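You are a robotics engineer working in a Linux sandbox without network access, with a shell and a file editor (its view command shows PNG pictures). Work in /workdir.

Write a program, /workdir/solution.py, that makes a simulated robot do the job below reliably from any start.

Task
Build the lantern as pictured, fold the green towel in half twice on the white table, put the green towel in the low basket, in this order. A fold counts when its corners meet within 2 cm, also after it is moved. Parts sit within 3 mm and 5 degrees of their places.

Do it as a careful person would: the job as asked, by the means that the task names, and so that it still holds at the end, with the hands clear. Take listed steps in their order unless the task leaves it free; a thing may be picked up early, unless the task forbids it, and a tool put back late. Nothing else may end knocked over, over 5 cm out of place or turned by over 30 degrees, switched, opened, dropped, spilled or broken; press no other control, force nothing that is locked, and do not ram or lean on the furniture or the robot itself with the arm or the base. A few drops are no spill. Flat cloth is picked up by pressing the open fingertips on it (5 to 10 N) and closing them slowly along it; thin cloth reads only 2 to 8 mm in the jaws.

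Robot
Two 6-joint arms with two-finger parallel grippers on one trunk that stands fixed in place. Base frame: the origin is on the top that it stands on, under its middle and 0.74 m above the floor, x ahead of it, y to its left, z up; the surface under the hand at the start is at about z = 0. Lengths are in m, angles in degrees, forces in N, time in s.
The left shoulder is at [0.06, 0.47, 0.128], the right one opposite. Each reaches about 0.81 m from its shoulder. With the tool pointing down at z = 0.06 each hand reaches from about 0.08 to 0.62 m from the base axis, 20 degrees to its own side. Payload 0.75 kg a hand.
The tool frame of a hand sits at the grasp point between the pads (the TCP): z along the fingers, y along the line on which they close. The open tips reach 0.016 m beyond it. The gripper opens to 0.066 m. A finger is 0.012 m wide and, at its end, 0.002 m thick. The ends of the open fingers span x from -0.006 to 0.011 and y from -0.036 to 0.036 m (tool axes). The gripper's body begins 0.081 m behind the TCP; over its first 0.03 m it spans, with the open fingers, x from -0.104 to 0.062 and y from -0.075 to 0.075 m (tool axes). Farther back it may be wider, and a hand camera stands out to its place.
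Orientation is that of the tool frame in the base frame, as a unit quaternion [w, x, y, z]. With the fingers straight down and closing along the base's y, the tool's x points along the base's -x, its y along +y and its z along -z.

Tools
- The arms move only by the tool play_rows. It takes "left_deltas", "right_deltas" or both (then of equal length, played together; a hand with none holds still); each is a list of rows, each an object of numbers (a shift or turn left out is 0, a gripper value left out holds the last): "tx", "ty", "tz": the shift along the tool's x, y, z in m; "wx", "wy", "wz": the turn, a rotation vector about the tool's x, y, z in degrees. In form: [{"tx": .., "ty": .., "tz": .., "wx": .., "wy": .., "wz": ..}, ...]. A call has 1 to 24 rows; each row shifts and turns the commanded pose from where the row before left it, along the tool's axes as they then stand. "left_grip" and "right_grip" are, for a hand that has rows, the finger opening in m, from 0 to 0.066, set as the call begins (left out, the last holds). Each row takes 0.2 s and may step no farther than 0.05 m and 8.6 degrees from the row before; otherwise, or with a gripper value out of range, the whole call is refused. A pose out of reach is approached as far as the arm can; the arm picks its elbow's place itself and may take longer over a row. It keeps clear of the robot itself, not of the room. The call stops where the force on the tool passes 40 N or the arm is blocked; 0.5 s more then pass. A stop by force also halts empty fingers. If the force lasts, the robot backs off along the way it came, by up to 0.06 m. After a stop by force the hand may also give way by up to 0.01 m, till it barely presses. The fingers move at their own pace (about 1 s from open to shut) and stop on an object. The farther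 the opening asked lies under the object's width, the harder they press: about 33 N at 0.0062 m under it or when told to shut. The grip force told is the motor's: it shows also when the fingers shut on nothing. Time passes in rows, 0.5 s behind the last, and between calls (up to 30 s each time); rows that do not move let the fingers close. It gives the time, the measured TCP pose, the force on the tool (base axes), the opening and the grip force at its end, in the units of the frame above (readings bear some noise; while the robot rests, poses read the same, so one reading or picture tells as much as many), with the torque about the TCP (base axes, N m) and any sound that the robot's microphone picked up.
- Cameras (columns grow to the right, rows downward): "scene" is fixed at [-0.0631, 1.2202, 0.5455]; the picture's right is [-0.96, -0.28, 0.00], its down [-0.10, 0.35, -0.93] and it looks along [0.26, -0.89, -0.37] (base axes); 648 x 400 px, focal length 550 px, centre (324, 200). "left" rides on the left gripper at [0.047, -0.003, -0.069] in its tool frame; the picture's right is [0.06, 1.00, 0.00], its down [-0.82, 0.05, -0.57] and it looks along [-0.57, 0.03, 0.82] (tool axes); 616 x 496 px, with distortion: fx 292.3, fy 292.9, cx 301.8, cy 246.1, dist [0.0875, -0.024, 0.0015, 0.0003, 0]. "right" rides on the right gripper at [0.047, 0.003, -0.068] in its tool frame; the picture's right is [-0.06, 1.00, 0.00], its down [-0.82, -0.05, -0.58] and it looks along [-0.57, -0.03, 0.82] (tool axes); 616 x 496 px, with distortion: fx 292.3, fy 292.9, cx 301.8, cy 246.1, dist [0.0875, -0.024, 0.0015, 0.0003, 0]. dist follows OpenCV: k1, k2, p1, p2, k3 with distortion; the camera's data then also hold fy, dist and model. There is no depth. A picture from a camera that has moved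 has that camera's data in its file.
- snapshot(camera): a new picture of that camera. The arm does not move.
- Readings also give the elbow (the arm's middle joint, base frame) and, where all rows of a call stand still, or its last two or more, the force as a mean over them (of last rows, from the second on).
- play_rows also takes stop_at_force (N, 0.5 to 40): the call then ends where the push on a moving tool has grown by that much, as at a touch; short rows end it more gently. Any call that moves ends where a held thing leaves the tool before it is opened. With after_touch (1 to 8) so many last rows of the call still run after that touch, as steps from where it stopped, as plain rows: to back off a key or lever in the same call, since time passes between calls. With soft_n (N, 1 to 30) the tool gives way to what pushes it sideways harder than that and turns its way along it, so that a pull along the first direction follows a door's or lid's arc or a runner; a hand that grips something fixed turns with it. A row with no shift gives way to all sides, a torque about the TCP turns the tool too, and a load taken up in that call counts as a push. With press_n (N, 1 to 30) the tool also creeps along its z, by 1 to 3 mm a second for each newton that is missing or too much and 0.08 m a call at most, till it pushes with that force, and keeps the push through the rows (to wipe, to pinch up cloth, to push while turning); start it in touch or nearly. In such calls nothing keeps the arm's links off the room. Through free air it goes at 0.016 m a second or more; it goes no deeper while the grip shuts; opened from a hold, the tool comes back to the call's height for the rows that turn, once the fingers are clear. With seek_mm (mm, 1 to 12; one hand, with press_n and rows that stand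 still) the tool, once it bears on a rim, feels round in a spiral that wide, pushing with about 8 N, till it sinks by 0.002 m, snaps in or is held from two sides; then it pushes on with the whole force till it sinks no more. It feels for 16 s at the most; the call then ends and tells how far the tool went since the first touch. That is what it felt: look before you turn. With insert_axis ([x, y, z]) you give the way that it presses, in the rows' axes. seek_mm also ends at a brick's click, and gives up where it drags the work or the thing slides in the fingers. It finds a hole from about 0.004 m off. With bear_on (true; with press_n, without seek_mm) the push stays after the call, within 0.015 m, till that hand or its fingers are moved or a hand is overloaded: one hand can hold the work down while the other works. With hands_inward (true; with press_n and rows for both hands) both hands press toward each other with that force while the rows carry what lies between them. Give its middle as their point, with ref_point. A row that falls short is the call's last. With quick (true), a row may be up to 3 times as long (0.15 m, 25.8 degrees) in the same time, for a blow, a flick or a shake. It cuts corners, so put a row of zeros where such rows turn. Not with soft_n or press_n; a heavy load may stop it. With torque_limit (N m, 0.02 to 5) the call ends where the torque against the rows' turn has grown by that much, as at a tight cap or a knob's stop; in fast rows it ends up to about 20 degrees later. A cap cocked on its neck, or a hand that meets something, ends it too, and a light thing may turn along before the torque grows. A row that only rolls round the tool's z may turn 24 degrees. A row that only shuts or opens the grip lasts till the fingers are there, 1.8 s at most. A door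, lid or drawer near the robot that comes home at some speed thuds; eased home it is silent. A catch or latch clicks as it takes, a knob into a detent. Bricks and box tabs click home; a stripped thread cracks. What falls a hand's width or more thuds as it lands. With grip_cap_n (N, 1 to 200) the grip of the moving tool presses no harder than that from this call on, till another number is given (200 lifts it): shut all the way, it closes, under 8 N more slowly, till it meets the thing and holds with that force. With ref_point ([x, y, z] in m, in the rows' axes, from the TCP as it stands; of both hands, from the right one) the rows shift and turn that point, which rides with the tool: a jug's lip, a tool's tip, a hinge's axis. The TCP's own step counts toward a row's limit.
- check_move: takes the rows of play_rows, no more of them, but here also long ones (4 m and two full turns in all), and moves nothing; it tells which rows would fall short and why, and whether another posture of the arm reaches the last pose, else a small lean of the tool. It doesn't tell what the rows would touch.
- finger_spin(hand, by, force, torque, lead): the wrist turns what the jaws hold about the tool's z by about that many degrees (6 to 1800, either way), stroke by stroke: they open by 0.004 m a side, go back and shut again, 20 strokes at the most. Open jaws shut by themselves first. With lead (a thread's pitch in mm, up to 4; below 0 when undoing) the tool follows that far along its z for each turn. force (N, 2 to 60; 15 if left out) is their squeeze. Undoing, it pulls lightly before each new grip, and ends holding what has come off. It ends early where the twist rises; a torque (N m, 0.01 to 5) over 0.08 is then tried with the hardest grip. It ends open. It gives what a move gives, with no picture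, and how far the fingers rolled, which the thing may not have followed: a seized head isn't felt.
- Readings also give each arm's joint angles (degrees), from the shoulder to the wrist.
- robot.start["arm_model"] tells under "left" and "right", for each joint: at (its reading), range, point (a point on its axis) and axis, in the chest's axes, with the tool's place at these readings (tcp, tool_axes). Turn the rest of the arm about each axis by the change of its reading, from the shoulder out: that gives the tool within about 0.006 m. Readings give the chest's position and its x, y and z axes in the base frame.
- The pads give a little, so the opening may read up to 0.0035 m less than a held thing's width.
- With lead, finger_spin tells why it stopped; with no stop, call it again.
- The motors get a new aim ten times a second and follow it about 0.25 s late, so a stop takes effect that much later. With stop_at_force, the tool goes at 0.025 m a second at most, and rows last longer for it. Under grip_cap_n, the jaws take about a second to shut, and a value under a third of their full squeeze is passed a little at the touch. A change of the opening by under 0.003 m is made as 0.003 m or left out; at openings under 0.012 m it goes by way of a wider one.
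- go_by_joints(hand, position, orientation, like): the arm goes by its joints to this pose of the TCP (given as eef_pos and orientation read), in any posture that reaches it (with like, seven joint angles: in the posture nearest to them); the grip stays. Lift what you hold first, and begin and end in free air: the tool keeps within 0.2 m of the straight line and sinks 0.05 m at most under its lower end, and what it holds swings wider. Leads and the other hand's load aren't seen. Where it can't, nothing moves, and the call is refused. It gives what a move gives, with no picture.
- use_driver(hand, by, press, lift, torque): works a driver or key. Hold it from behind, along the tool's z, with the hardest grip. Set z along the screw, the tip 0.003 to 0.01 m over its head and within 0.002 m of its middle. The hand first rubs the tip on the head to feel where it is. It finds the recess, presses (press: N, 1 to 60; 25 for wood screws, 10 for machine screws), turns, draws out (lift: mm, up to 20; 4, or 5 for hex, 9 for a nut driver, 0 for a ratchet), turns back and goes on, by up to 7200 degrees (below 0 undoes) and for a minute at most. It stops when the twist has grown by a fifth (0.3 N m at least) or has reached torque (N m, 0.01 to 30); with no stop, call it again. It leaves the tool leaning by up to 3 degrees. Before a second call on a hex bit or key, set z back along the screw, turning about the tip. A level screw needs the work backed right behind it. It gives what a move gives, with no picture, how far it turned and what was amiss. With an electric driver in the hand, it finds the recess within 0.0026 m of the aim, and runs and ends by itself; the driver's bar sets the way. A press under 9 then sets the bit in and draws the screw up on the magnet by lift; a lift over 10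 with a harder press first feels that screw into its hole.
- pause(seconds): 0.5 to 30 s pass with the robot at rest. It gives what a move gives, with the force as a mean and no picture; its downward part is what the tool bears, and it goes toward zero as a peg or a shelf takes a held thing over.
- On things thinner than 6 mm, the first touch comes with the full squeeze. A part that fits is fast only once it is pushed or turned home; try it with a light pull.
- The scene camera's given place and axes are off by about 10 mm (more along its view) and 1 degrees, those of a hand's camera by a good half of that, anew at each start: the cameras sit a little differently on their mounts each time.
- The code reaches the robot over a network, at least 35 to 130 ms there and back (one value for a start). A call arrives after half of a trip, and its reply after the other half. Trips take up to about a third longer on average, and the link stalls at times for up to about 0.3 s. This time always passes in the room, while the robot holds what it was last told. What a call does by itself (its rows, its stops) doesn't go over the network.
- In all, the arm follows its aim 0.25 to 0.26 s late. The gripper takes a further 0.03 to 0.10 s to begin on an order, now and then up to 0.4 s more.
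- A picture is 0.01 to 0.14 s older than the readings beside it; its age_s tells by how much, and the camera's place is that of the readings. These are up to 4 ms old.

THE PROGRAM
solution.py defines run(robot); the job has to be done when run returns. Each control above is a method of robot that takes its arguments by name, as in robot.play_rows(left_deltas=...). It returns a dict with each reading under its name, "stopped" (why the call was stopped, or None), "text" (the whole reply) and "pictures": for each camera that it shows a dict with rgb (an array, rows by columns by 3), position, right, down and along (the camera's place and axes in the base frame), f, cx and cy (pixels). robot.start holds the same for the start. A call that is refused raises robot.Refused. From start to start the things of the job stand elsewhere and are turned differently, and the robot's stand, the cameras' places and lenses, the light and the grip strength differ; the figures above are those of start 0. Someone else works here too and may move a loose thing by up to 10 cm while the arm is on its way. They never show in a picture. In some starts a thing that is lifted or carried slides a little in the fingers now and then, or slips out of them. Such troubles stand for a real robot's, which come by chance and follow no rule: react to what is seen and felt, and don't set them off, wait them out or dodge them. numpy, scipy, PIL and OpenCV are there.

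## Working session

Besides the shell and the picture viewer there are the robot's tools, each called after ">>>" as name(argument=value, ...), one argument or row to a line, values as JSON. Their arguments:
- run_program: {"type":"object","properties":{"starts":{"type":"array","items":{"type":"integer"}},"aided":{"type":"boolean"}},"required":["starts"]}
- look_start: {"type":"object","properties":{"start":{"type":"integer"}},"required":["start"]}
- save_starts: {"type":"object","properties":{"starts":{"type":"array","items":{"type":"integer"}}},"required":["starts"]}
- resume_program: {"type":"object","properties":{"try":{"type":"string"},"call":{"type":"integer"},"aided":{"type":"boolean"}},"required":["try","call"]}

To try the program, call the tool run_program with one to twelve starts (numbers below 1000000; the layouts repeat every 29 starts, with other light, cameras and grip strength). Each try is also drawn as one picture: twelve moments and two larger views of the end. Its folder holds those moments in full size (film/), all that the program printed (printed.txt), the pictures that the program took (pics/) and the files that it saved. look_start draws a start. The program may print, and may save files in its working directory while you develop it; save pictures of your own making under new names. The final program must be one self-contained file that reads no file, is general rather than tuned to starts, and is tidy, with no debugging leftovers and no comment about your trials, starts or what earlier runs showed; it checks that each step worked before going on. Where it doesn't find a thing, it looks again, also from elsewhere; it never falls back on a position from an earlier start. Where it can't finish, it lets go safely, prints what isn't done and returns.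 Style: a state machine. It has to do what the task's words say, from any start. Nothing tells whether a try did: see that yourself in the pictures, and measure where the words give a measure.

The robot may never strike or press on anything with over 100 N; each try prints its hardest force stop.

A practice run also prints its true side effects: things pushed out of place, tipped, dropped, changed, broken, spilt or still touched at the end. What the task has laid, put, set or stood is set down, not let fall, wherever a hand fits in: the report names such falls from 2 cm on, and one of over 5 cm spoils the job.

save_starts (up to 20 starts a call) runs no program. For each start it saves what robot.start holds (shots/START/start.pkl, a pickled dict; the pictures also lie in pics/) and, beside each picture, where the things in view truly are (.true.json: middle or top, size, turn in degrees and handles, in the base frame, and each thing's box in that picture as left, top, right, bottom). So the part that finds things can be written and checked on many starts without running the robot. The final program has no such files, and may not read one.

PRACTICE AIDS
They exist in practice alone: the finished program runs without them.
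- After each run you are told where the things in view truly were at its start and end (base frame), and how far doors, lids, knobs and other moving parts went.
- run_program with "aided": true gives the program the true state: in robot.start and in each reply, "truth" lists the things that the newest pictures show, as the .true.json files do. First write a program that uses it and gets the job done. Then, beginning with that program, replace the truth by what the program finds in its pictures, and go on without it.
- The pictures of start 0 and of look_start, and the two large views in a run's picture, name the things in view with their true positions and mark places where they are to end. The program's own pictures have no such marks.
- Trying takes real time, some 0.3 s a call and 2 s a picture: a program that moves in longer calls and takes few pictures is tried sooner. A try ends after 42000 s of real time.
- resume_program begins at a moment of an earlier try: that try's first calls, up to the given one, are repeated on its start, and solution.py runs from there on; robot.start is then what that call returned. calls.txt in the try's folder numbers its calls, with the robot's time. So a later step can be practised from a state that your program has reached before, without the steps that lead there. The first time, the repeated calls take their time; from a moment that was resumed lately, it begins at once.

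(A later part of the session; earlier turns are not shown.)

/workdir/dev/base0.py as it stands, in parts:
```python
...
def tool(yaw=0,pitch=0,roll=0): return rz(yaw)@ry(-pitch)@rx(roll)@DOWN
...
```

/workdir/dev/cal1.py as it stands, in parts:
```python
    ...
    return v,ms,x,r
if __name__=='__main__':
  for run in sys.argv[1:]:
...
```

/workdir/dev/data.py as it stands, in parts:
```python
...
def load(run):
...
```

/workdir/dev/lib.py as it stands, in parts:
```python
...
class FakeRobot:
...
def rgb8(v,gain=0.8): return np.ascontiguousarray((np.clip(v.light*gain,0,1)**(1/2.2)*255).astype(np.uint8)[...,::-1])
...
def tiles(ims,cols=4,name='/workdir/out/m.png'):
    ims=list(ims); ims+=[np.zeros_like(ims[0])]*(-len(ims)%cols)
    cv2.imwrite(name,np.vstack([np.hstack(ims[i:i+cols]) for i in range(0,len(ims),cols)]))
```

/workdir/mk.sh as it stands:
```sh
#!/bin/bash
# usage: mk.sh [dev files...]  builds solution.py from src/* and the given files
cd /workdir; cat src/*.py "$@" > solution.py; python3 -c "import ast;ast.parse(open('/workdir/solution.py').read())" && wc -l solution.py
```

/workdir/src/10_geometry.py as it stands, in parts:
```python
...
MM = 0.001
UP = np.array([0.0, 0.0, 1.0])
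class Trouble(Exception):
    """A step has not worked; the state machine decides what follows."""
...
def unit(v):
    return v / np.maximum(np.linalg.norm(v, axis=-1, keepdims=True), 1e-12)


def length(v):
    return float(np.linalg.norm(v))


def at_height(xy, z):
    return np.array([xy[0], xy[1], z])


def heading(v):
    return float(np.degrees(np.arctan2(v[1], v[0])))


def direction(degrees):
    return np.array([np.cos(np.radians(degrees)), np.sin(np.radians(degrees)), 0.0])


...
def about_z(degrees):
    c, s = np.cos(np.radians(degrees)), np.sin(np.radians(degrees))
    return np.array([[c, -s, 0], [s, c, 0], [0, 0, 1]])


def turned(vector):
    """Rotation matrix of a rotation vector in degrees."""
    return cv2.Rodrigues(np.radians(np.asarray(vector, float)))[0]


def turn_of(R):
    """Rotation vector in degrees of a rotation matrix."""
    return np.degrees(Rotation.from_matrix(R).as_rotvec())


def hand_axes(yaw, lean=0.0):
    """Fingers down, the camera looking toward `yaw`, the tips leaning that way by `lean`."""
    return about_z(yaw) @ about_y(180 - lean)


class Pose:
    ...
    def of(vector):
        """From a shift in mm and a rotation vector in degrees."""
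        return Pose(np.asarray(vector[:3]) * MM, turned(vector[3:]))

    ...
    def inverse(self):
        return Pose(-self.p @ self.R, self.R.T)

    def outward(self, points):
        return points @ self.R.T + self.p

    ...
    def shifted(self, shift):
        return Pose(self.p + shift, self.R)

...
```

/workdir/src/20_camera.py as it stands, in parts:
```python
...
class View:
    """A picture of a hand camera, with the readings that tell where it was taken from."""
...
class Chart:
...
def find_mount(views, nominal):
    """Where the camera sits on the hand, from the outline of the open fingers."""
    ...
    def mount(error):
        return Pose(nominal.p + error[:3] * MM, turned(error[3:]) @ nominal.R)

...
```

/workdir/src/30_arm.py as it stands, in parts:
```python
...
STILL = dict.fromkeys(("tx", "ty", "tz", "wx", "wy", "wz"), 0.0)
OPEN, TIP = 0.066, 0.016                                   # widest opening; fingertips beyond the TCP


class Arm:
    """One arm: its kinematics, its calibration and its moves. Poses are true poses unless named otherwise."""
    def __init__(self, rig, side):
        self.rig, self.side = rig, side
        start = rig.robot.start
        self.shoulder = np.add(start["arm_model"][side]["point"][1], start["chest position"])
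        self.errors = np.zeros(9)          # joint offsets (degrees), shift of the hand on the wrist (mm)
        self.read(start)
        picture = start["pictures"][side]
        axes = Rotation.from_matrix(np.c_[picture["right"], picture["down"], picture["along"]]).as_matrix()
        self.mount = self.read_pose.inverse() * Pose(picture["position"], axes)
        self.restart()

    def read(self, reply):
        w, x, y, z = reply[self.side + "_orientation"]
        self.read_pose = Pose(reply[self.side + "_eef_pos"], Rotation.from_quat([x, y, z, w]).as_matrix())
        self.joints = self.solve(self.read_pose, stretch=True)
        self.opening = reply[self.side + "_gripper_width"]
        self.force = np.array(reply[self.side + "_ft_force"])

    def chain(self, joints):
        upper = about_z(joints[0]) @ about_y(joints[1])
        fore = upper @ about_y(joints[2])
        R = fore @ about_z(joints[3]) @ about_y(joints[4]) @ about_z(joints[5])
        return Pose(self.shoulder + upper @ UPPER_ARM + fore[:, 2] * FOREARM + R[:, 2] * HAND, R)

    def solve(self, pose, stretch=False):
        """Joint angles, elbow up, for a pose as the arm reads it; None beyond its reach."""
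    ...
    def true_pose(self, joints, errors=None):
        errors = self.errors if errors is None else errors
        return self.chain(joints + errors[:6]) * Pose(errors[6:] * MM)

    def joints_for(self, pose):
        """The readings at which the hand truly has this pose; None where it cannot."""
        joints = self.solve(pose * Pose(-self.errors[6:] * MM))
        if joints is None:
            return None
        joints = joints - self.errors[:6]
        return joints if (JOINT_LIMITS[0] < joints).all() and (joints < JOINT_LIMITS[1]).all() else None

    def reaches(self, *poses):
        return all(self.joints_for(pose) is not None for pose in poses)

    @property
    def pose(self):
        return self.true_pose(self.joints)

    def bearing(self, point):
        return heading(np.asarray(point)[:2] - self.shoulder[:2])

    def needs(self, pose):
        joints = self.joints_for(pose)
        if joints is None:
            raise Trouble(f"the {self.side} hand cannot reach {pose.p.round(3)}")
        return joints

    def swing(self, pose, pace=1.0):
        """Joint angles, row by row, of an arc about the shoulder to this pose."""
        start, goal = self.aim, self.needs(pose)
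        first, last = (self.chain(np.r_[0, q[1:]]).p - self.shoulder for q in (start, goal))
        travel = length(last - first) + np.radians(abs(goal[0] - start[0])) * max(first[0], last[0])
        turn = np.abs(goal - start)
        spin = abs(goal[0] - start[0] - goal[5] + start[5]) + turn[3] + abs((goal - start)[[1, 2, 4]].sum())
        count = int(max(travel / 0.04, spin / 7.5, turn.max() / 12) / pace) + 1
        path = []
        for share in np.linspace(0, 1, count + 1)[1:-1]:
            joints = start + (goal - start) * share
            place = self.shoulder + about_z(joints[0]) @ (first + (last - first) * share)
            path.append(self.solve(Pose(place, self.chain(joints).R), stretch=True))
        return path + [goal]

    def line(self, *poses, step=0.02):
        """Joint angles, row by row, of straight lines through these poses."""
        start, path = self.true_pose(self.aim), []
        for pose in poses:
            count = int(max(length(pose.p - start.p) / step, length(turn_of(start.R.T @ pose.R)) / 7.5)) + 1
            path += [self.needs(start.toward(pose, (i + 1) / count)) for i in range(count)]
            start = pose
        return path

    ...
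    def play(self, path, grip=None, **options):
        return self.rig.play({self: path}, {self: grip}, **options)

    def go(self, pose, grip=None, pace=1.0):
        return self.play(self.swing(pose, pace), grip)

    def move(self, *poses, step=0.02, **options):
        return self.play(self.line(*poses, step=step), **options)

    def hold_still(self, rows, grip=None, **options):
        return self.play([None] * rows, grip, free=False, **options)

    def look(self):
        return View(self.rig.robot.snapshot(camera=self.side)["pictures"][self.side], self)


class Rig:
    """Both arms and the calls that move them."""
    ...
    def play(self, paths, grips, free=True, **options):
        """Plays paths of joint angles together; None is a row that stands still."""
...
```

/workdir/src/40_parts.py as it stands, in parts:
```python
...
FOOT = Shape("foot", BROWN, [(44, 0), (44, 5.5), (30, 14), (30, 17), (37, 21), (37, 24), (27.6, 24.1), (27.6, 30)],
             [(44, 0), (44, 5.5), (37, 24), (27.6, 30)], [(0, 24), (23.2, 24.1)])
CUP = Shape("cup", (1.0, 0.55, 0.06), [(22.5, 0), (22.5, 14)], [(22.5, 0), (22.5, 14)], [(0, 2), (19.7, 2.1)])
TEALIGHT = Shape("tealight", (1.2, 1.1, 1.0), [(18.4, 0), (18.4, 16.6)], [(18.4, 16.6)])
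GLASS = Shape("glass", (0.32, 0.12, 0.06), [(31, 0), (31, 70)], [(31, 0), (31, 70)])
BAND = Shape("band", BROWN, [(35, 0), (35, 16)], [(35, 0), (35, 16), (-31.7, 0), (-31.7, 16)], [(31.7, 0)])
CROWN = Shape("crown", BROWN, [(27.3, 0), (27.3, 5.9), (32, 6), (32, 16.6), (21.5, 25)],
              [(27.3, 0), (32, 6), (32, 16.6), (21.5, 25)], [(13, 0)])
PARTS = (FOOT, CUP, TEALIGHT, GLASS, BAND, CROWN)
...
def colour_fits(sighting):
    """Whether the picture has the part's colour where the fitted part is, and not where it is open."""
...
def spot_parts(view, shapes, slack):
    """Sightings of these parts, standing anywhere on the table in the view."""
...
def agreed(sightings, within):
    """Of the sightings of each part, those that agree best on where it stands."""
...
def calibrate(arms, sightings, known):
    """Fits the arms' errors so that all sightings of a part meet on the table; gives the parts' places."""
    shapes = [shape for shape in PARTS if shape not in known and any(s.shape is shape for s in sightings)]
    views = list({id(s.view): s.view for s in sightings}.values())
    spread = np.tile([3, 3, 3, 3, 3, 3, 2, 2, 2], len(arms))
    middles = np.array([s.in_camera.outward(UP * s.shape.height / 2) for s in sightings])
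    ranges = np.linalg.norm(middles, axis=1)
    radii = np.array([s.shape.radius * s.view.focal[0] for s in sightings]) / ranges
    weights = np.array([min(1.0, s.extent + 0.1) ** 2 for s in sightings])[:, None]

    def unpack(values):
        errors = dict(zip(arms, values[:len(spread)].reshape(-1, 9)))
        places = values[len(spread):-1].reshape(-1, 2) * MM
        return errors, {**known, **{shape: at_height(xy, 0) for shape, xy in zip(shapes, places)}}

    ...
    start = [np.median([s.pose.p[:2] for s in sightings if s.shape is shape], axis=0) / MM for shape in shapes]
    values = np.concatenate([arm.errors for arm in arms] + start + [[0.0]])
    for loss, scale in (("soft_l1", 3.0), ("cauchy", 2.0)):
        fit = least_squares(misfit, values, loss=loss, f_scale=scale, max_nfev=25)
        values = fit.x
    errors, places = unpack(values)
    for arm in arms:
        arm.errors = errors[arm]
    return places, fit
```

```bash
cd /workdir && python3 - <<'E'
s=open('src/30_arm.py').read()
s=s.replace("self.errors = np.zeros(9)          # joint offsets (degrees), shift of the hand on the wrist (mm)","self.errors = np.zeros(12)         # joint offsets; shift and turn of the hand on the wrist (mm, degrees)")
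s=s.replace("return self.chain(joints + errors[:6]) * Pose(errors[6:] * MM)","return self.chain(joints + errors[:6]) * Pose.of(errors[6:])")
s=s.replace("joints = self.solve(pose * Pose(-self.errors[6:] * MM))","joints = self.solve(pose * Pose.of(self.errors[6:]).inverse())")
s=s.replace('''OPEN, TIP = 0.066, 0.016                                   # widest opening; fingertips beyond the TCP
''','''OPEN = 0.066
TIPS = np.array([0.0025, 0.0, 0.016])                      # between the fingertips, tool frame


def tips_at(point, R):
    return Pose(point - R @ TIPS, R)
''')
s=s.replace('''    def bearing(self, point):''','''    @property
    def tips(self):
        return self.pose.outward(TIPS)

    @property
    def target(self):
        return self.true_pose(self.aim)

    def bearing(self, point):''')
s=s.replace("start, path = self.true_pose(self.aim), []","start, path = self.target, []")
s=s.replace('''    def look(self):
        return View(self.rig.robot.snapshot(camera=self.side)["pictures"][self.side], self)
''','''    def rise(self, height):
        """Rows that bring the fingertips straight up to this height, drawing in where the reach ends."""
        start = self.target
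        lift = height - start.outward(TIPS)[2]
        if lift < 0.005:
            return []
        for inward in np.arange(0, 0.2, 0.01):
            pose = start.shifted(UP * lift - direction(self.bearing(start.p)) * inward)
            if self.reaches(pose):
                return self.line(pose, step=0.03)
        return []

    def travel(self, pose, height, grip=None):
        """Goes to a pose with the fingertips at least this high on the way."""
        above = pose.shifted(UP * max(0.0, height - pose.outward(TIPS)[2]))
        path = self.rise(height)
        path += self.swing(above, start=path[-1] if path else None)
        if above.p[2] > pose.p[2]:
            path += self.line(pose, step=0.025, start=above)
        return self.play(path, grip)

    def look(self):
        return View(self.rig.robot.snapshot(camera=self.side)["pictures"][self.side], self)

    def viewpoint(self, place, spot, twist=0.0):
        """The hand at `place` with `spot` in the part of the picture that the fingers leave free."""
        sight = spot - place - UP * 0.06
        lean = np.degrees(np.arctan2(length(sight[:2]) + 0.04, -sight[2])) - 24
        return Pose(place, turned(unit(sight) * twist) @ hand_axes(heading(sight), lean))
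''')
s=s.replace("def swing(self, pose, pace=1.0):","def swing(self, pose, pace=1.0, start=None):").replace("start, goal = self.aim, self.needs(pose)","start, goal = self.aim if start is None else start, self.needs(pose)")
s=s.replace("def line(self, *poses, step=0.02):","def line(self, *poses, step=0.02, start=None):").replace("start, path = self.target, []","start, path = start or self.target, []")
open('src/30_arm.py','w').write(s)
s=open('src/40_parts.py').read()
s=s.replace("spread = np.tile([3, 3, 3, 3, 3, 3, 2, 2, 2], len(arms))","spread = np.tile([3, 3, 3, 3, 3, 3, 2, 2, 2, 0.3, 0.3, 0.3], len(arms))").replace("reshape(-1, 9)","reshape(-1, 12)").replace("    return places, fit","    return places")
open('src/40_parts.py','w').write(s)
E
sed -i 's/TIP\b/0.016/g' dev/cloth_lib.py
cat > src/50_lantern.py <<'E'


# ---------------------------------------------------------------- building the lantern

SEAT = {FOOT: 0.0, CUP: 0.024, TEALIGHT: 0.026, GLASS: 0.024, BAND: 0.024, CROWN: 0.088}    # above the table
MOUTH = {FOOT: 0.0, CUP: 0.030, TEALIGHT: 0.038, GLASS: 0.030, BAND: 0.094, CROWN: 0.094}   # where it enters
# Where the fingertips take each part: how far ahead of them its axis is, their height on it and its width there.
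# The band is wider than the jaws open, so it is taken by a chord.
GRIP = {FOOT: (0.0, 0.025, 0.055), CUP: (0.0, 0.007, 0.045), TEALIGHT: (0.0, 0.009, 0.038),
        GLASS: (0.0, 0.050, 0.062), BAND: (0.019, 0.003, 0.065), CROWN: (0.0, 0.008, 0.064)}
CLEAR_HEIGHT = 0.135

# Looks over the left arm's side of the table: bearing, reach, height, yaw from the bearing, lean.
SURVEY = [(-35, 0.33, 0.23, 0, 15), (-65, 0.33, 0.23, 0, 10), (-75, 0.19, 0.22, -15, 0), (-35, 0.18, 0.22, 0, 0),
          (5, 0.19, 0.22, 0, 0), (0, 0.33, 0.23, 0, 15), (-5, 0.36, 0.21, -75, 10), (-25, 0.44, 0.20, -110, 5),
          (-55, 0.42, 0.20, 80, 10), (-65, 0.30, 0.19, 60, 20)]
SURVEY_AGAIN = [(-45, 0.42, 0.2, 20, 10), (-20, 0.42, 0.2, 0, 10), (5, 0.42, 0.2, 10, 10), (25, 0.28, 0.22, 0, 5),
                (-15, 0.25, 0.2, 30, 0), (-55, 0.24, 0.2, -30, 0), (-70, 0.38, 0.2, -50, 5), (-80, 0.26, 0.2, -45, 5),
                (-40, 0.30, 0.2, 150, 0), (-60, 0.44, 0.2, 0, 5)]


def hand_hull(opening):
    """Points on the outside of the hand, tool frame."""
    half = opening / 2 / MM
    fingers = [(x + (x - 2.5) * share * 1.3, side * (half + 3 + 19 * share), 16 - 44 * share)
               for x in (-6, 2.5, 11) for side in (1, -1) for share in (0, 0.25, 0.5, 1, 1.5)]
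    body = [(x, y, -81) for x in (-35, 0, 35) for y in (-75, -40, 0, 40, 75)]
    ends = [(x, y, z) for x, z in ((-104, -81), (-70, -81), (45, -52), (66, -62)) for y in (-25, 0, 25)]
    return np.array(fingers + body + ends) * MM


def clearance(points, posts):
    """Least distance of points from upright posts (x, y, radius, height)."""
    aside = np.linalg.norm(points[:, None, :2] - posts[:, :2], axis=2) - posts[:, 2]
    above = points[:, 2:] - posts[:, 3]
    return np.where((aside > 0) & (above > 0), np.hypot(aside, above), np.maximum(aside, above)).min()


class Lantern:
    """The left arm's work: it finds the parts and fits them together one by one."""

    def __init__(self, rig):
        self.rig, self.arm = rig, rig.left
        self.places = {}                   # where each loose part, and the foot, stands
        self.fitted = []                   # parts that sit on the foot
        self.views = []
        self.held = None                   # pose of the part in the hand, tool frame
        self.lean = 0.0

    def stack(self):
        return {shape: Pose(self.places[FOOT] + UP * SEAT[shape]) for shape in [FOOT] + self.fitted}

    def standing(self, but=None):
        things = {**{shape: Pose(place) for shape, place in self.places.items()}, **self.stack()}
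        return {shape: pose for shape, pose in things.items() if shape is not but}

    def look_around(self, stations):
        views = []
        for bearing, reach, height, yaw, lean in stations:
            place = at_height(self.arm.shoulder + direction(bearing) * reach, height)
            self.arm.travel(Pose(place, hand_axes(bearing + yaw, lean)), CLEAR_HEIGHT, OPEN)
            views.append(self.arm.look())
        return views

    def sightings_in(self, views, slack):
        for view in views:
            view.place()
        found = [sight(view, shape, Pose(place), self.standing(but=shape), slack, least=0.72)
                 for view in views for shape, place in self.places.items()]
        return [s for s in found if s and s.extent > 0.4 and colour_fits(s)]

    def survey(self):
        """Finds all parts and calibrates the left arm on them."""
        views = self.look_around(SURVEY)
        self.arm.mount = find_mount(views, self.arm.mount)
        for slack, stations in ((0.06, []), (0.015, []), (0.015, SURVEY_AGAIN)):
            views += self.look_around(stations)
            for view in views:
                view.place()
            sightings = agreed([s for view in views for s in spot_parts(view, PARTS, slack)], 1.2 * slack)
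            if len(sightings) < 6:
                raise Trouble("hardly any of the lantern's parts are in sight")
            self.places = calibrate([self.arm], sightings, {})
            if slack < 0.05 and len(self.places) == len(PARTS):
                self.views = views
                return
        raise Trouble("some of the lantern's parts are not in sight")

    def calibrate_other_arm(self, arm):
        """The right arm looks at the same parts, so that both arms agree on where things are."""
        nearest = sorted(self.places.values(), key=lambda place: place[1])
        views = []
        for i, (bearing, reach, height, twist) in enumerate([(55, 0.33, 0.25, 0), (70, 0.45, 0.17, -35), (62, 0.56, 0.24, 35),
                                                             (50, 0.52, 0.27, -30), (72, 0.55, 0.16, 30), (65, 0.42, 0.30, 0),
                                                             (75, 0.28, 0.16, 30)]):
            place = at_height(arm.shoulder + direction(bearing) * reach, height)
            pose = arm.viewpoint(place, nearest[i % 3], twist)
            if arm.reaches(pose):
                arm.go(pose, OPEN)
                views.append(arm.look())
        arm.mount = find_mount(views, arm.mount)
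        for view in views:
            view.place()
        sightings = [s for view in views for s in spot_parts(view, PARTS, 0.08)]
        sightings = [s for s in sightings if length(s.pose.p - self.places[s.shape]) < 0.11]
        if len(sightings) < 3:
            raise Trouble("the right hand does not see the lantern's parts")
        calibrate([arm], sightings, self.places)
        sightings = self.sightings_in(self.views + views, 0.01)
        self.places.update(calibrate([self.arm, arm], sightings, {}))

    def gripping(self, shape, place, yaw, lean):
        """The hand's pose when it holds the part that stands at `place`."""
        ahead, height, _ = GRIP[shape]
        height += 0.004 * np.sin(np.radians(abs(lean)))
        return tips_at(place - direction(yaw) * ahead + UP * height, hand_axes(yaw, lean))

    def opening_for(self, shape):
        return min(OPEN, GRIP[shape][2] + 0.012)

    def best_way(self, shape, place, leans):
        """The yaw and lean at which the hand takes a part at `place` with the most room around it."""
        posts = [(*pose.p[:2], other.radius, pose.p[2] + other.height) for other, pose in self.standing(but=shape).items()
                 if length((pose.p - place)[:2]) > 0.01]
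        posts = np.array(posts + [(*self.arm.shoulder[:2], 0.07, 0.2), (0, 0, 0.05, 0.5)])
        hull, bearing = hand_hull(self.opening_for(shape)), self.arm.bearing(place)
        farthest = max(0.5, place[0] + shape.radius + 0.015)
        ways = []
        for lean in leans:
            for turn in range(-130, 131, 10):
                pose = self.gripping(shape, place, bearing + turn, lean)
                above = pose.shifted(UP * max(0.05, CLEAR_HEIGHT - place[2]))
                joints = [self.arm.joints_for(p) for p in (pose, above)]
                if all(q is not None and 40 < q[2] < 168 for q in joints):
                    points = pose.outward(hull)
                    room = min(clearance(points, posts), 0.02) + min(farthest - points[:, 0].max(), 0)
                    ways.append((room / MM - 0.04 * abs(turn) - 0.15 * lean, bearing + turn, lean))
        if not ways:
            raise Trouble(f"the {shape.name} is out of reach")
        return max(ways)[1:]

    def look_for(self, shape):
        """Looks for a part that is not where it was: first near by, then from all over."""
        for stations in [[]] + [[station] for station in SURVEY + SURVEY_AGAIN]:
            for view in self.look_around(stations) or [self.arm.look()]:
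                for found in spot_parts(view, [shape], 0.012):
                    self.places[shape] = at_height(found.pose.p, 0)
                    return
        raise Trouble(f"the {shape.name} is not in sight")

    def pick(self, shape):
        arm, place = self.arm, self.places[shape]
        yaw, self.lean = self.best_way(shape, place, range(0, 36, 5))
        over = shape.height - GRIP[shape][1]
        arm.travel(self.gripping(shape, place + UP * (over + 0.05), yaw, self.lean), CLEAR_HEIGHT, self.opening_for(shape))
        for attempt in range(7):
            found = sight(arm.look(), shape, Pose(place), self.standing(but=shape), 0.012 if attempt == 0 else 0.003)
            if not found:
                self.look_for(shape)
                raise Trouble(f"the {shape.name} has been moved")
            place = found.pose.p
            hover = self.gripping(shape, place + UP * (over + 0.005), yaw, self.lean)
            miss = (hover.p - arm.pose.p) @ about_z(yaw)
            note("pick", shape.name, place / MM, miss / MM, found)
            if abs(miss[1]) < 0.0005 and length(miss) < 0.0015:
                break
            arm.move(hover.shifted(UP * 0.004), hover, step=0.008)
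        self.places[shape] = at_height(place, 0)
        arm.move(self.gripping(shape, place, yaw, self.lean), step=0.003, free=False)
        arm.hold_still(5, grip=0)
        self.held = arm.pose.inverse() * Pose(place)
        note("gripped", arm.opening / MM, (arm.pose.p - arm.target.p) / MM, arm.force)
        if abs(arm.opening - GRIP[shape][2]) > 0.006:
            raise Trouble(f"the fingers have missed the {shape.name}")
        arm.move(arm.target.shifted(UP * 0.04), step=0.01)
        self.measure_held(shape, arm.look())

    def measure_held(self, shape, view):
        found = sight(view, shape, view.tool * self.held, self.standing(but=shape), 0.004, lean=1.5, least=0.5)
        if not found or abs(self.arm.opening - GRIP[shape][2]) > 0.007:
            raise Trouble(f"the {shape.name} is not held as it should be")
        self.held = view.tool.inverse() * found.pose
        note("held", self.held.p / MM, turn_of(found.pose.R), found)

    def measure_seat(self, shape, view, slack):
        """Where the part is to go, from the foot's outline and, for the upper parts, the glass's."""
        things = {**self.standing(), shape: view.tool * self.held}
        foot = sight(view, FOOT, things.pop(FOOT), things, slack, least=0.5)
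        if not foot:
            raise Trouble("the foot is not where it was")
        self.places[FOOT] = foot.pose.p
        note("foot", foot.pose.p / MM, turn_of(foot.pose.R), foot)
        if GLASS in self.fitted:
            things = {**self.standing(), shape: view.tool * self.held}
            glass = sight(view, GLASS, things.pop(GLASS), things, least=0.5)
            if glass:
                note("glass", glass.pose.outward(UP * 0.07) / MM, turn_of(glass.pose.R), glass)
                return at_height(glass.pose.outward(UP * GLASS.height), foot.pose.p[2])
        return foot.pose.p

    def holding_at(self, place, yaw):
        """The hand's pose that has the held part upright at `place`."""
        R = hand_axes(yaw, self.lean)
        axis = R @ self.held.R[:, 2]
        R = turned(np.degrees(np.cross(axis, UP))) @ R
        return Pose(place - R @ self.held.p, R)

    def fit(self, shape):
        arm = self.arm
        yaw, _ = self.best_way(shape, self.places[FOOT] + UP * SEAT[shape], [self.lean])
        top = max(pose.p[2] + other.height for other, pose in self.stack().items())
        arm.travel(self.holding_at(self.places[FOOT] + UP * (top + 0.03), yaw), CLEAR_HEIGHT + GRIP[shape][1])
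        for attempt in range(7):
            view = arm.look()
            seat = self.measure_seat(shape, view, 0.012 if attempt == 0 else 0.0)
            self.measure_held(shape, view)
            hover = self.holding_at(seat + UP * (top + 0.004), yaw)
            miss = seat - (view.tool * self.held).p
            note("miss", miss / MM)
            if attempt and length(miss[:2]) < 0.0004:
                break
            arm.move(hover.shifted(UP * 0.004), hover, step=0.006)
        goal = self.holding_at(seat + UP * (max(SEAT[shape], MOUTH[shape] - GRIP[shape][1]) if shape is TEALIGHT else SEAT[shape]), yaw)
        arm.move(goal, step=0.002, free=False)
        note("down", (arm.pose.p - goal.p) / MM, arm.force, arm.opening / MM)
        view = arm.look()
        seat = self.measure_seat(shape, view, 0.0)
        self.measure_held(shape, view)
        note("in", ((view.tool * self.held).p - seat) / MM)
        arm.hold_still(4, grip=self.opening_for(shape))
        back = -direction(yaw) * (0.01 if shape is BAND else 0.0)
        arm.move(arm.target.shifted(back + UP * 0.003), arm.target.shifted(back + UP * 0.05), step=0.006)
        self.fitted.append(shape)
        del self.places[shape]
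        self.places[FOOT] = at_height(self.places[FOOT], 0)
        arm.look()
E
cat > dev/note.py <<'E'

import time, pickle, os
np.set_printoptions(precision=1,suppress=True,linewidth=200)
START=int(os.getcwd().split('start')[-1]) if 'start' in os.getcwd() else -1
LOG=[]
def note(*a):
    print(*['[%.2f %.2f]'%(x.match,x.extent) if isinstance(x,Sighting) else '%.1f'%x if isinstance(x,float) else x for x in a],file=open('notes.txt','a'))
_look=Arm.look
def look(self):
    r=self.rig.robot.snapshot(camera=self.side); p=r['pictures'][self.side]
    LOG.append(dict(side=self.side,pic=p,joints=self.joints,opening=self.opening,errors=self.errors.copy(),mount=(self.mount.p,self.mount.R),truth=r.get('truth')))
    pickle.dump(LOG[-1],open('v%03d.pkl'%(len(LOG)-1),'wb')); note('#',len(LOG)-1)
    return View(p,self)
Arm.look=look
E
cat > dev/exp_l1.py <<'E'

def run(robot):
    rig=Rig(robot); L,R=rig.left,rig.right; lan=Lantern(rig)
    R.go(Pose([0.28,-0.3,0.25],hand_axes(40)))
    t=time.time(); lan.survey(); print('survey',time.time()-t,L.errors)
    L.go(Pose([0.3,0.47,0.22],hand_axes(0)))
    lan.calibrate_other_arm(R); print(time.time()-t,L.errors,R.errors,{s.name:p*1e3 for s,p in lan.places.items()})
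    R.go(Pose([0.28,-0.3,0.25],hand_axes(40)))
    for s in PARTS[1:]:
        try:
            lan.pick(s); lan.fit(s); print(s.name,time.time()-t)
        except Trouble as e:
            print(e); break
E
./mk.sh dev/note.py dev/exp_l1.py; python3 - <<'E'
import sys; sys.path.insert(0,'/workdir/dev')
from lib import *
rig=Rig(FakeRobot(13)); a=rig.left
for b,r,h,y,l in SURVEY+SURVEY_AGAIN:
    p=Pose(at_height(a.shoulder+direction(b)*r,h),hand_axes(b+y,l)); print(p.p,a.joints_for(p))
E
```

```text
981 solution.py
[0.33 0.28 0.23] [-35.   -15.27 107.18   0.    73.09  -0.  ]
[0.2  0.17 0.23] [-65.   -12.09 103.42  -0.    78.67  -0.  ]
[0.11 0.29 0.22] [-75.   -32.29 121.05  -0.    91.24  15.  ]
[0.21 0.37 0.22] [-35.   -34.29 122.29   0.    92.    -0.  ]
[0.25 0.49 0.22] [  5.   -32.29 121.05  -0.    91.24   0.  ]
[0.39 0.47 0.23] [  0.   -15.27 107.18   0.    73.09   0.  ]
[0.42 0.44 0.21] [ 0.45 -1.16 95.42 -9.91 84.15 81.33]
[0.46 0.28 0.2 ] [-22.9   17.34  72.17  -4.64  92.36 111.99]
[0.3  0.13 0.2 ] [-59.72  11.    81.72   9.98  86.4  -85.27]
[0.19 0.2  0.19] [-77.55 -15.45 116.05  19.83  74.12 -77.14]
[0.36 0.17 0.2 ] [-46.75   5.6   88.97   3.8   76.16 -22.36]
[0.45 0.33 0.2 ] [-20.     5.16  89.53  -0.    75.3    0.  ]
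[0.48 0.51 0.2 ] [  4.11   5.27  89.39   1.94  75.52 -11.22]
[0.31 0.59 0.22] [ 25.   -18.2  110.58   0.    82.62  -0.  ]
[0.3  0.41 0.2 ] [-15.   -20.35 116.1    0.    84.24 -30.  ]
[0.2  0.27 0.2 ] [-55.   -22.29 117.69  -0.    84.59  30.  ]
[0.19 0.11 0.2 ] [-67.93   2.05  93.03  -3.98  81.87  52.53]
[0.11 0.21 0.2 ] [-77.15 -20.72 116.56  -3.75  80.82  48.34]
[0.29 0.28 0.2 ] [ -40.    -10.87  107.36    0.     83.5  -150.  ]
[0.28 0.09 0.2 ] [-60.    12.43  79.29  -0.    83.28   0.  ]
```

```bash
cd /workdir && ls src runs | tail -32 && wc -l solution.py && tail -15 solution.py
```

```text
runs:
003_start3
004_start3
005_start3
006_start13
006_start42
006_start71
007_start3
008_start13
009_start13
009_start42
009_start71
010_start13
010_start42
010_start71
011_start20
011_start5
012_start13
013_start13
014_start13
015_start13
016_start13
017_start13

src:
10_geometry.py
20_camera.py
30_arm.py
40_parts.py
50_lantern.py
981 solution.py
    return View(p,self)
Arm.look=look

def run(robot):
    rig=Rig(robot); L,R=rig.left,rig.right; lan=Lantern(rig)
    R.go(Pose([0.28,-0.3,0.25],hand_axes(40)))
    t=time.time(); lan.survey(); print('survey',time.time()-t,L.errors)
    L.go(Pose([0.3,0.47,0.22],hand_axes(0)))
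    lan.calibrate_other_arm(R); print(time.time()-t,L.errors,R.errors,{s.name:p*1e3 for s,p in lan.places.items()})
    R.go(Pose([0.28,-0.3,0.25],hand_axes(40)))
    for s in PARTS[1:]:
        try:
            lan.pick(s); lan.fit(s); print(s.name,time.time()-t)
        except Trouble as e:
            print(e); break
```

>>> run_program(
  starts=[13],
)

```text
start 13: the program ran to its end; ended at 142 s after 110 calls; force stops 0; side effects: none; picture: runs/018_start13/film.png
truly, at the start (base frame, m): lantern foot middle [0.314, 0.181, 0.015], turned -98.0 degrees; lantern cup middle [0.3, 0.396, 0.007], turned 127.0 degrees; lantern tealight middle [0.38, 0.299, 0.009], turned 3.0 degrees; lantern glass middle [0.47, 0.228, 0.035], turned -88.0 degrees; lantern band middle [0.474, 0.323, 0.008], turned -30.0 degrees; lantern crown middle [0.202, 0.253, 0.013], turned -41.0 degrees; green towel middle [0.387, -0.113, 0.004], its own corners [[0.254, -0.347, 0.003], [0.395, -0.222, 0.008], [0.505, 0.129, 0.003], [0.418, -0.054, 0.008]], 81% lying open; white table top [0.35, -0.1, 0.0], turned -90.0 degrees; low basket top [0.399, -0.453, 0.004], turned -90.0 degrees; leaflet middle [0.648, -0.105, 0.133], turned -93.0 degrees; low basket middle [0.399, -0.453, 0.034], turned -90.0 degrees; laundry powder box middle [0.7, 0.25, 0.118], turned -90.0 degrees
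truly, at the end (base frame, m): lantern foot middle [0.314, 0.181, 0.015], turned -98.0 degrees; lantern cup middle [0.314, 0.18, 0.031], turned 97.0 degrees; lantern tealight middle [0.313, 0.18, 0.037], turned -17.0 degrees; lantern glass middle [0.47, 0.228, 0.035], turned -88.0 degrees; lantern band middle [0.474, 0.323, 0.008], turned -30.0 degrees; lantern crown middle [0.202, 0.253, 0.013], turned -41.0 degrees; green towel middle [0.387, -0.113, 0.004], its own corners [[0.254, -0.347, 0.003], [0.395, -0.222, 0.008], [0.505, 0.129, 0.003], [0.418, -0.054, 0.008]], 81% lying open; white table top [0.35, -0.1, 0.0], turned -90.0 degrees; low basket top [0.399, -0.453, 0.004], turned -90.0 degrees; low basket middle [0.399, -0.453, 0.034], turned -90.0 degrees; laundry powder box middle [0.7, 0.25, 0.118], turned -90.0 degrees; parts bin middle [0.65, 0.46, 0.063], turned -90.0 degrees; parts bin middle [0.395, -0.66, 0.063], turned -90.0 degrees; leaflet middle [0.648, -0.105, 0.133], turned -93.0 degrees; lid middle [0.7, -0.45, 0.249], turned -90.0 degrees
truly, parts that move: washing machine start button slides from 0 (shut) to 2 (open) mm: -0 at the start, -0 to -0 on the way, -0 at the end
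survey 28.27624225616455 [-0.  -0.1  0.4  3.2 -1.6 -1.7  0.7 -0.7 -0.   0.1  0.1 -0. ]
54.399112939834595 [-1.6 -0.   0.4  3.2 -1.6 -1.7  0.8 -0.8  0.1  0.   0.  -0. ] [-0.2  0.1  0.  -1.4  2.2 -0.7  0.3 -0.1  0.7 -0.   0.1 -0. ] {'foot': array([315.3, 179.7,   0. ]), 'cup': array([302.5, 394.5,   0. ]), 'tealight': array([382. , 297.3,   0. ]), 'glass': array([471.5, 225.2,   0. ]), 'band': array([475.9, 320.7,   0. ]), 'crown': array([203.6, 252.2,   0. ])}
cup 88.4009337425232
tealight 117.43912982940674
the glass has been moved
```

```bash
cd /workdir && cat runs/018_start13/notes.txt | awk '/^#/{printf "%s ",$0;next}{print}' | cut -c1-150; cat > dev/v.py <<'E'
import sys; sys.path.insert(0,'/workdir/dev')
from lib import *
def loadv(run,i,rig=None):
    run=glob.glob(f'/workdir/runs/{run}*')[0]; d=pickle.load(open(f'{run}/v{i:03d}.pkl','rb'))
    rig=rig or Rig(FakeRobot(int(run.split('start')[1]))); a=getattr(rig,d['side'])
    a.errors=d['errors']; a.mount=Pose(*d['mount']); a.joints=d['joints']; a.opening=d['opening']
    v=View(d['pic'],a); v.truth=d.get('truth'); return v
def whole(v,label='',k=0.75):
    im=cv2.resize(cv2.rotate(rgb8(v),cv2.ROTATE_180),None,fx=k,fy=k,interpolation=cv2.INTER_AREA); cv2.putText(im,str(label),(4,16),0,0.55,(0,255,255),1); return im
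if __name__=='__main__':
    tiles([whole(loadv(sys.argv[1],int(i)),i,float(sys.argv[3])) for i in sys.argv[4:]],int(sys.argv[2]))
E
```

```text
# 0 # 1 # 2 # 3 # 4 # 5 # 6 # 7 # 8 # 9 # 10 # 11 # 12 # 13 # 14 # 15 # 16 pick cup [302.6 395.1  -0.2] [  0.    0.4 -43.3] [0.82 0.82]
# 17 pick cup [302.4 395.1  -0.9] [-0.3 -0.9 -1. ] [0.76 0.76]
# 18 pick cup [302.2 395.3  -0.9] [-0.7  2.5  0.1] [0.76 0.76]
# 19 pick cup [302.3 394.8  -1. ] [-0.5 -0.3 -0.8] [0.78 0.78]
gripped 43.3 [-2.2 -1.1 -1.3] [ 1.8 -0.5  8. ]
# 20 held [ 0.3  0.1 22. ] [-0.7 -0.2 -0.3] [0.94 0.69]
# 21 foot [314.8 180.   -0.2] [0. 0. 0.] [0.99 0.64]
held [ 0.4  0.  21.9] [  1.1   0.3 -31.1] [0.93 0.68]
miss [ -1.   -0.9 -59.2]
# 22 foot [314.7 179.9  -0.1] [0.1 0.  0. ] [0.98 0.61]
held [ 0.2  0.1 22.2] [ -0.9   0.1 -31.1] [0.88 0.64]
miss [ -1.7  -1.  -34.4]
# 23 foot [314.9 179.7  -0.1] [0. 0. 0.] [0.97 0.61]
held [ 0.3  0.1 22.1] [  0.2  -0.4 -31.4] [0.88 0.64]
miss [ -0.3  -1.5 -33.1]
# 24 foot [314.8 180.   -0.4] [0.1 0.  0. ] [0.96 0.63]
held [ 0.3 -0.  21.9] [  0.3   1.  -31.4] [0.76 0.57]
miss [  0.8  -2.  -32.3]
# 25 foot [314.6 180.   -0.3] [0.1 0.  0. ] [0.98 0.61]
held [ 0.   0.2 22.3] [  0.1   0.2 -31.3] [0.74 0.55]
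miss [ -1.9   1.4 -32. ]
# 26 foot [314.7 179.9  -0.1] [0. 0. 0.] [0.98 0.60]
held [ 0.3  0.  22. ] [  0.2  -0.3 -31.5] [0.89 0.66]
miss [ -0.9   1.3 -33. ]
# 27 foot [314.4 179.9  -0.3] [0. 0. 0.] [0.99 0.61]
held [ 0.3  0.1 22.1] [  0.2  -0.1 -31.1] [0.94 0.69]
miss [ -0.2   0.4 -32.9]
down [0.7 1.  4.9] [ 0.5 -0.7  2.8] 43.3
# 28 foot [314.7 179.9  -0.4] [0. 0. 0.] [0.97 0.66]
held [ 0.8 -0.1 21.5] [  0.6  -0.7 -31.3] [0.90 0.38]
in [ 0.   1.2 29.6]
# 29 # 30 pick tealight [381.7 297.   -0.4] [  0.7   0.2 -46.6] [1.00 1.00]
# 31 pick tealight [381.7 297.2  -0.7] [-0.8  1.5 -0.8] [1.00 1.00]
# 32 pick tealight [381.9 296.9  -0.6] [ 0.1  0.5 -0.1] [1.00 1.00]
# 33 pick tealight [381.6 297.4  -0.5] [-0.3  1.3 -0.7] [1.00 1.00]
# 34 pick tealight [381.7 297.3  -0.2] [ 0.4 -0.4 -1.1] [1.00 1.00]
gripped 35.9 [ 1.8 -0.3 -0.4] [-0.9 -0.3  4.4]
# 35 held [ 3.5  0.2 25.5] [-0.2 -1.  -0.2] [1.00 0.71]
# 36 foot [314.7 179.9   0.2] [0. 0. 0.] [0.99 0.68]
held [ 3.4  0.1 25.8] [ -0.1   0.1 -21.1] [1.00 0.71]
miss [  1.7  -1.3 -67.5]
# 37 foot [314.9 179.8   0.1] [ 0. -0.  0.] [0.98 0.62]
held [ 3.3  0.1 25.7] [  0.1  -0.3 -20.8] [1.00 0.71]
miss [ -0.5  -1.3 -42.2]
# 38 foot [314.8 180.1  -0.4] [ 0. -0.  0.] [0.98 0.61]
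held [ 3.4  0.1 25.7] [  0.2  -0.2 -20.5] [1.00 0.71]
miss [ -1.1  -0.8 -42.4]
# 39 foot [314.7 179.9  -0.3] [ 0. -0.  0.] [0.97 0.61]
held [ 3.4  0.1 25.7] [  0.2  -0.3 -20.8] [1.00 0.71]
miss [ -0.7  -0.8 -40.5]
# 40 foot [314.7 179.9  -0.2] [ 0. -0.  0.] [1.00 0.61]
held [ 3.3  0.1 25.7] [ -0.1   0.3 -20.8] [1.00 0.71]
miss [  0.1  -0.6 -42.6]
# 41 foot [314.8 179.9  -0.2] [ 0. -0.  0.] [0.98 0.60]
held [ 3.3  0.1 25.7] [  0.2  -0.2 -20.5] [1.00 0.71]
miss [  1.3  -0.2 -41.4]
# 42 foot [314.4 179.9  -0.4] [ 0. -0.  0.] [0.98 0.61]
held [ 3.4  0.1 25.7] [ -0.1   0.1 -20.4] [0.98 0.70]
miss [  0.2  -0.7 -41.5]
down [-0.5 -1.6  1.6] [ 0.5 -0.4  3.4] 35.9
# 43 foot [314.6 179.6  -0.2] [-0.  0.  0.] [0.85 0.68]
held [ 3.5  0.1 25.2] [  0.2  -0.  -20.8] [1.00 0.71]
in [-0.6 -1.2 30.8]
# 44 # 45 pick glass [471.2 225.2  -0.5] [  0.5   0.7 -49.3] [0.97 0.42]
# 46 # 47 # 48 
```

```bash
cd /workdir && cat > dev/exp_step.py <<'E'

def run(robot):
    rig=Rig(robot); L=rig.left
    rig.right.go(Pose([0.28,-0.3,0.25],hand_axes(40)))
    P=Pose([0.33,0.2,0.12],hand_axes(-45)); q0=L.needs(P); out=[]
    cmd=[L.command]
    def to(qs):
        rows=[]
        for q in qs:
            g=L.chain(q); st=cmd[0].inverse()*g; cmd[0]=g
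            rows.append(dict(zip(STILL,map(float,np.r_[st.p,turn_of(st.R)]))))
        r=robot.play_rows(left_deltas=rows); L.read(r); out.append((qs[-1],L.joints,L.read_pose.p,r['t']))
    to(list(np.linspace(L.solve(L.command),q0,20)))
    for d in [0.08]*22+[-0.08]*32+[0.25]*10+[-0.25]*10:
        q0=q0+d*np.array([1,1,-1,1,1,1]); to([q0])
    for k in range(6):
        to([q0-1.5,q0-1.5]+[q0-1.5*s for s in (0.6,0.3,0.1,0)])
    for k in range(3): to([q0])
    pickle.dump(out,open('steps.pkl','wb'))
E
./mk.sh dev/note.py dev/exp_step.py; python3 dev/v.py 018 3 0.8 19 27 28 29 43 44 45 46 47
```

```text
987 solution.py
```

>>> run_program(
  starts=[13],
)

```text
start 13: the program ran to its end; ended at 80 s after 85 calls; force stops 0; side effects: none; picture: runs/019_start13/film.png
truly, at the start (base frame, m): lantern foot middle [0.314, 0.181, 0.015], turned -98.0 degrees; lantern cup middle [0.3, 0.396, 0.007], turned 127.0 degrees; lantern tealight middle [0.38, 0.299, 0.009], turned 3.0 degrees; lantern glass middle [0.47, 0.228, 0.035], turned -88.0 degrees; lantern band middle [0.474, 0.323, 0.008], turned -30.0 degrees; lantern crown middle [0.202, 0.253, 0.013], turned -41.0 degrees; green towel middle [0.387, -0.113, 0.004], its own corners [[0.254, -0.347, 0.003], [0.395, -0.222, 0.008], [0.505, 0.129, 0.003], [0.418, -0.054, 0.008]], 81% lying open; white table top [0.35, -0.1, 0.0], turned -90.0 degrees; low basket top [0.399, -0.453, 0.004], turned -90.0 degrees; leaflet middle [0.648, -0.105, 0.133], turned -93.0 degrees; low basket middle [0.399, -0.453, 0.034], turned -90.0 degrees; laundry powder box middle [0.7, 0.25, 0.118], turned -90.0 degrees
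truly, at the end (base frame, m): lantern foot middle [0.314, 0.181, 0.015], turned -98.0 degrees; lantern cup middle [0.3, 0.396, 0.007], turned 127.0 degrees; lantern tealight middle [0.38, 0.299, 0.009], turned 3.0 degrees; lantern glass middle [0.47, 0.228, 0.035], turned -88.0 degrees; lantern band middle [0.474, 0.323, 0.008], turned -30.0 degrees; lantern crown middle [0.202, 0.253, 0.013], turned -41.0 degrees; green towel middle [0.387, -0.113, 0.004], its own corners [[0.254, -0.347, 0.003], [0.395, -0.222, 0.008], [0.505, 0.129, 0.003], [0.418, -0.054, 0.008]], 81% lying open; white table top [0.35, -0.1, 0.0], turned -90.0 degrees; low basket top [0.399, -0.453, 0.004], turned -90.0 degrees; low basket middle [0.399, -0.453, 0.034], turned -90.0 degrees; laundry powder box middle [0.7, 0.25, 0.118], turned -90.0 degrees; parts bin middle [0.395, -0.66, 0.063], turned -90.0 degrees; leaflet middle [0.648, -0.105, 0.133], turned -93.0 degrees; parts bin middle [0.65, 0.46, 0.063], turned -90.0 degrees; lid middle [0.7, -0.45, 0.249], turned -90.0 degrees
```

View /workdir/out/m.png

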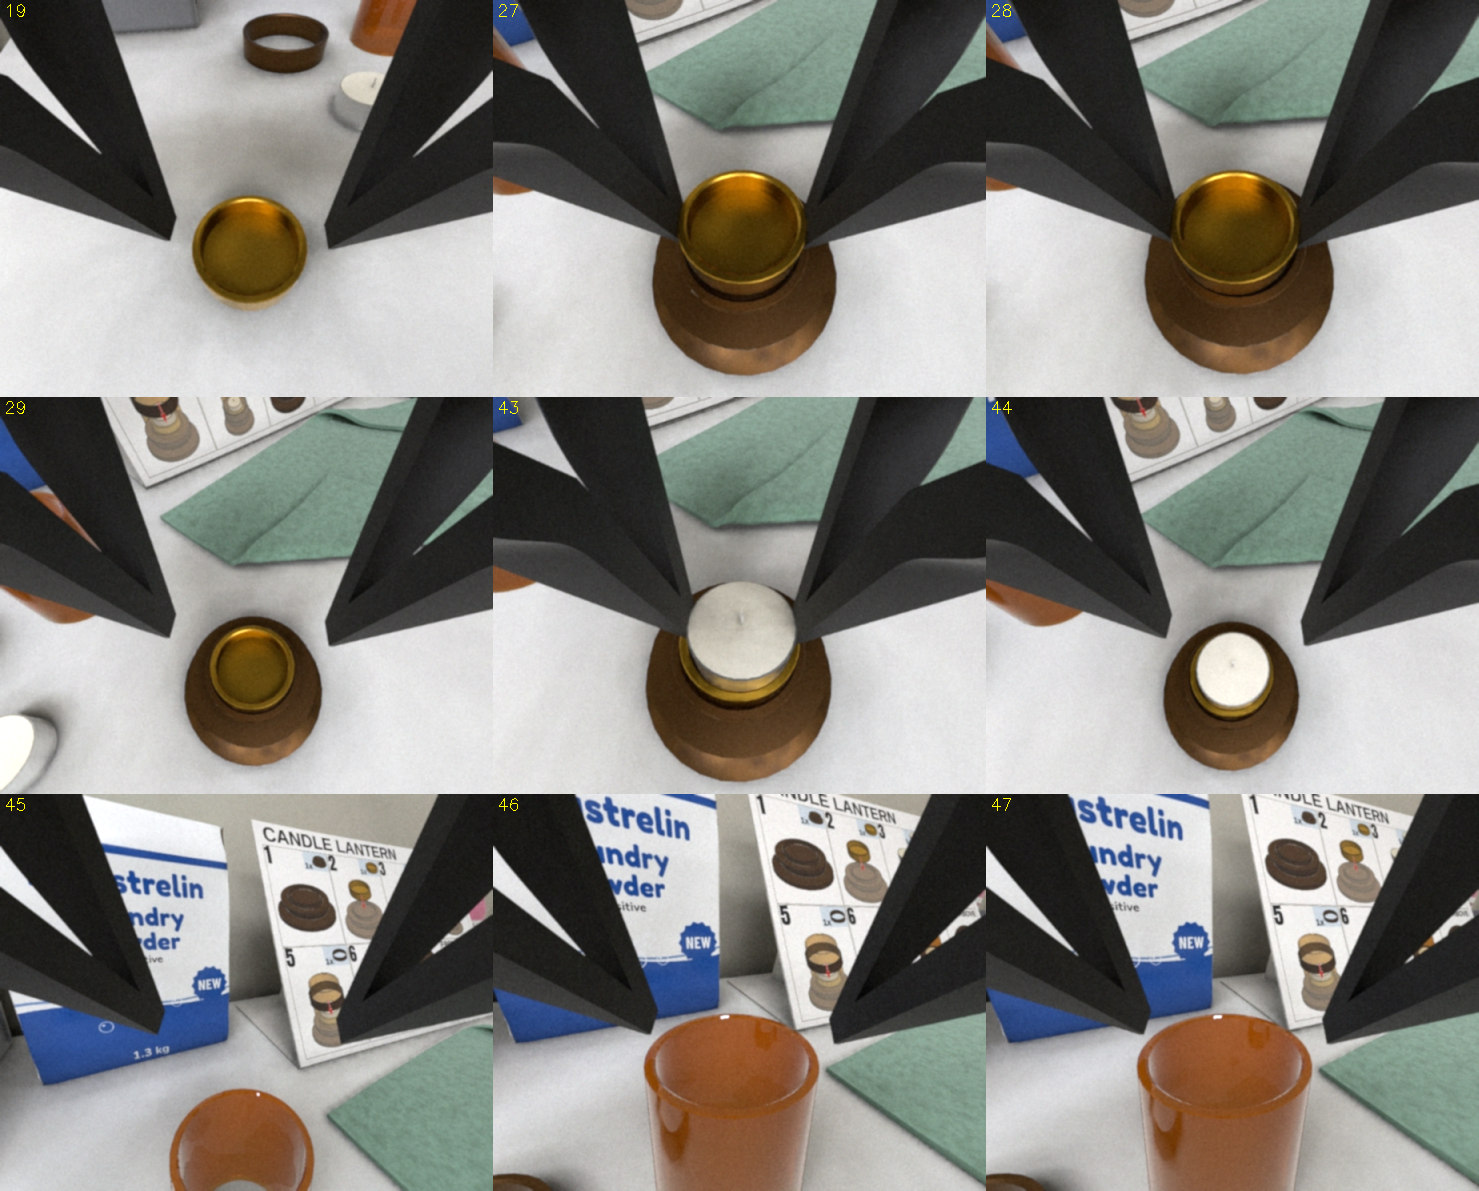

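```bash
cd /workdir && python3 - <<'E'
import sys; sys.path.insert(0,'dev')
from v import *
o=pickle.load(open('runs/019_start13/steps.pkl','rb'))
C=np.array([x[0] for x in o]);Q=np.array([x[1] for x in o]);P=np.array([x[2] for x in o])
im=np.full((700,1200,3),255,np.uint8)
for j in range(6):
    ox,oy=400*(j%3)+200,350*(j//3)+175; k=90
    cv2.line(im,(ox-150,oy+150),(ox+150,oy-150),(200,200,200))
    pts=np.c_[ox+(C[:,j]-C[:75,j].mean())*k,oy-(Q[:,j]-C[:75,j].mean())*k].astype(int)
    for i in range(len(pts)): cv2.circle(im,tuple(map(int,pts[i])),2,(255,0,0) if i<55 else (0,0,255) if i<75 else (0,160,0),-1)
    cv2.polylines(im,[pts[:75].astype(np.int32)],False,(150,150,150)); cv2.putText(im,'j%d'%j,(ox-150,oy-120),0,0.7,(0,0,0))
cv2.imwrite('out/m.png',im)
print((Q-C)[75:]); print((P[75:]-P[75:].mean(0))*1e3)
v=loadv('018',46); g=Pose([0.4712,0.2252,-0.0005]); m=v.camera.inward(g.p); print(m,length(m))
for sl in (0,0.003): 
    s=sight(v,GLASS,g,slack=sl,least=0.1); print(s and (s.pose.p*1e3,s.match,s.extent))
E
```

```text
[[-0.18 -0.58 -0.1  -0.23 -0.31 -0.02]
 [-0.17 -0.67  0.16 -0.34 -0.53  0.03]
 [ 0.01 -0.16 -0.5  -0.28 -0.22  0.29]
 [-0.24 -0.35 -0.09 -0.26 -0.19 -0.07]
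 [-0.21 -0.35 -0.41 -0.32 -0.02  0.08]
 [-0.36 -0.44 -0.4  -0.1   0.14 -0.15]
 [-0.33 -0.4  -0.41 -0.15  0.22 -0.1 ]
 [-0.33 -0.41 -0.36 -0.15  0.18 -0.1 ]
 [-0.3  -0.39 -0.36 -0.2   0.27 -0.06]]
[[ 0.27  0.23  0.24]
 [-0.33  0.43 -0.46]
 [ 2.27 -0.27 -0.56]
 [-0.43  0.23 -1.36]
 [ 0.27 -0.57  0.24]
 [-0.33 -0.27  0.74]
 [-0.43 -0.07  0.54]
 [-0.53  0.03  0.34]
 [-0.73  0.23  0.24]]
[ 0.01 -0.09  0.11] 0.1424823761896313
(array([470.92, 225.31,  -0.58]), np.float64(0.58), np.float64(0.3918918918918919))
(array([470.92, 225.31,  -0.58]), np.float64(0.58), np.float64(0.3918918918918919))
```

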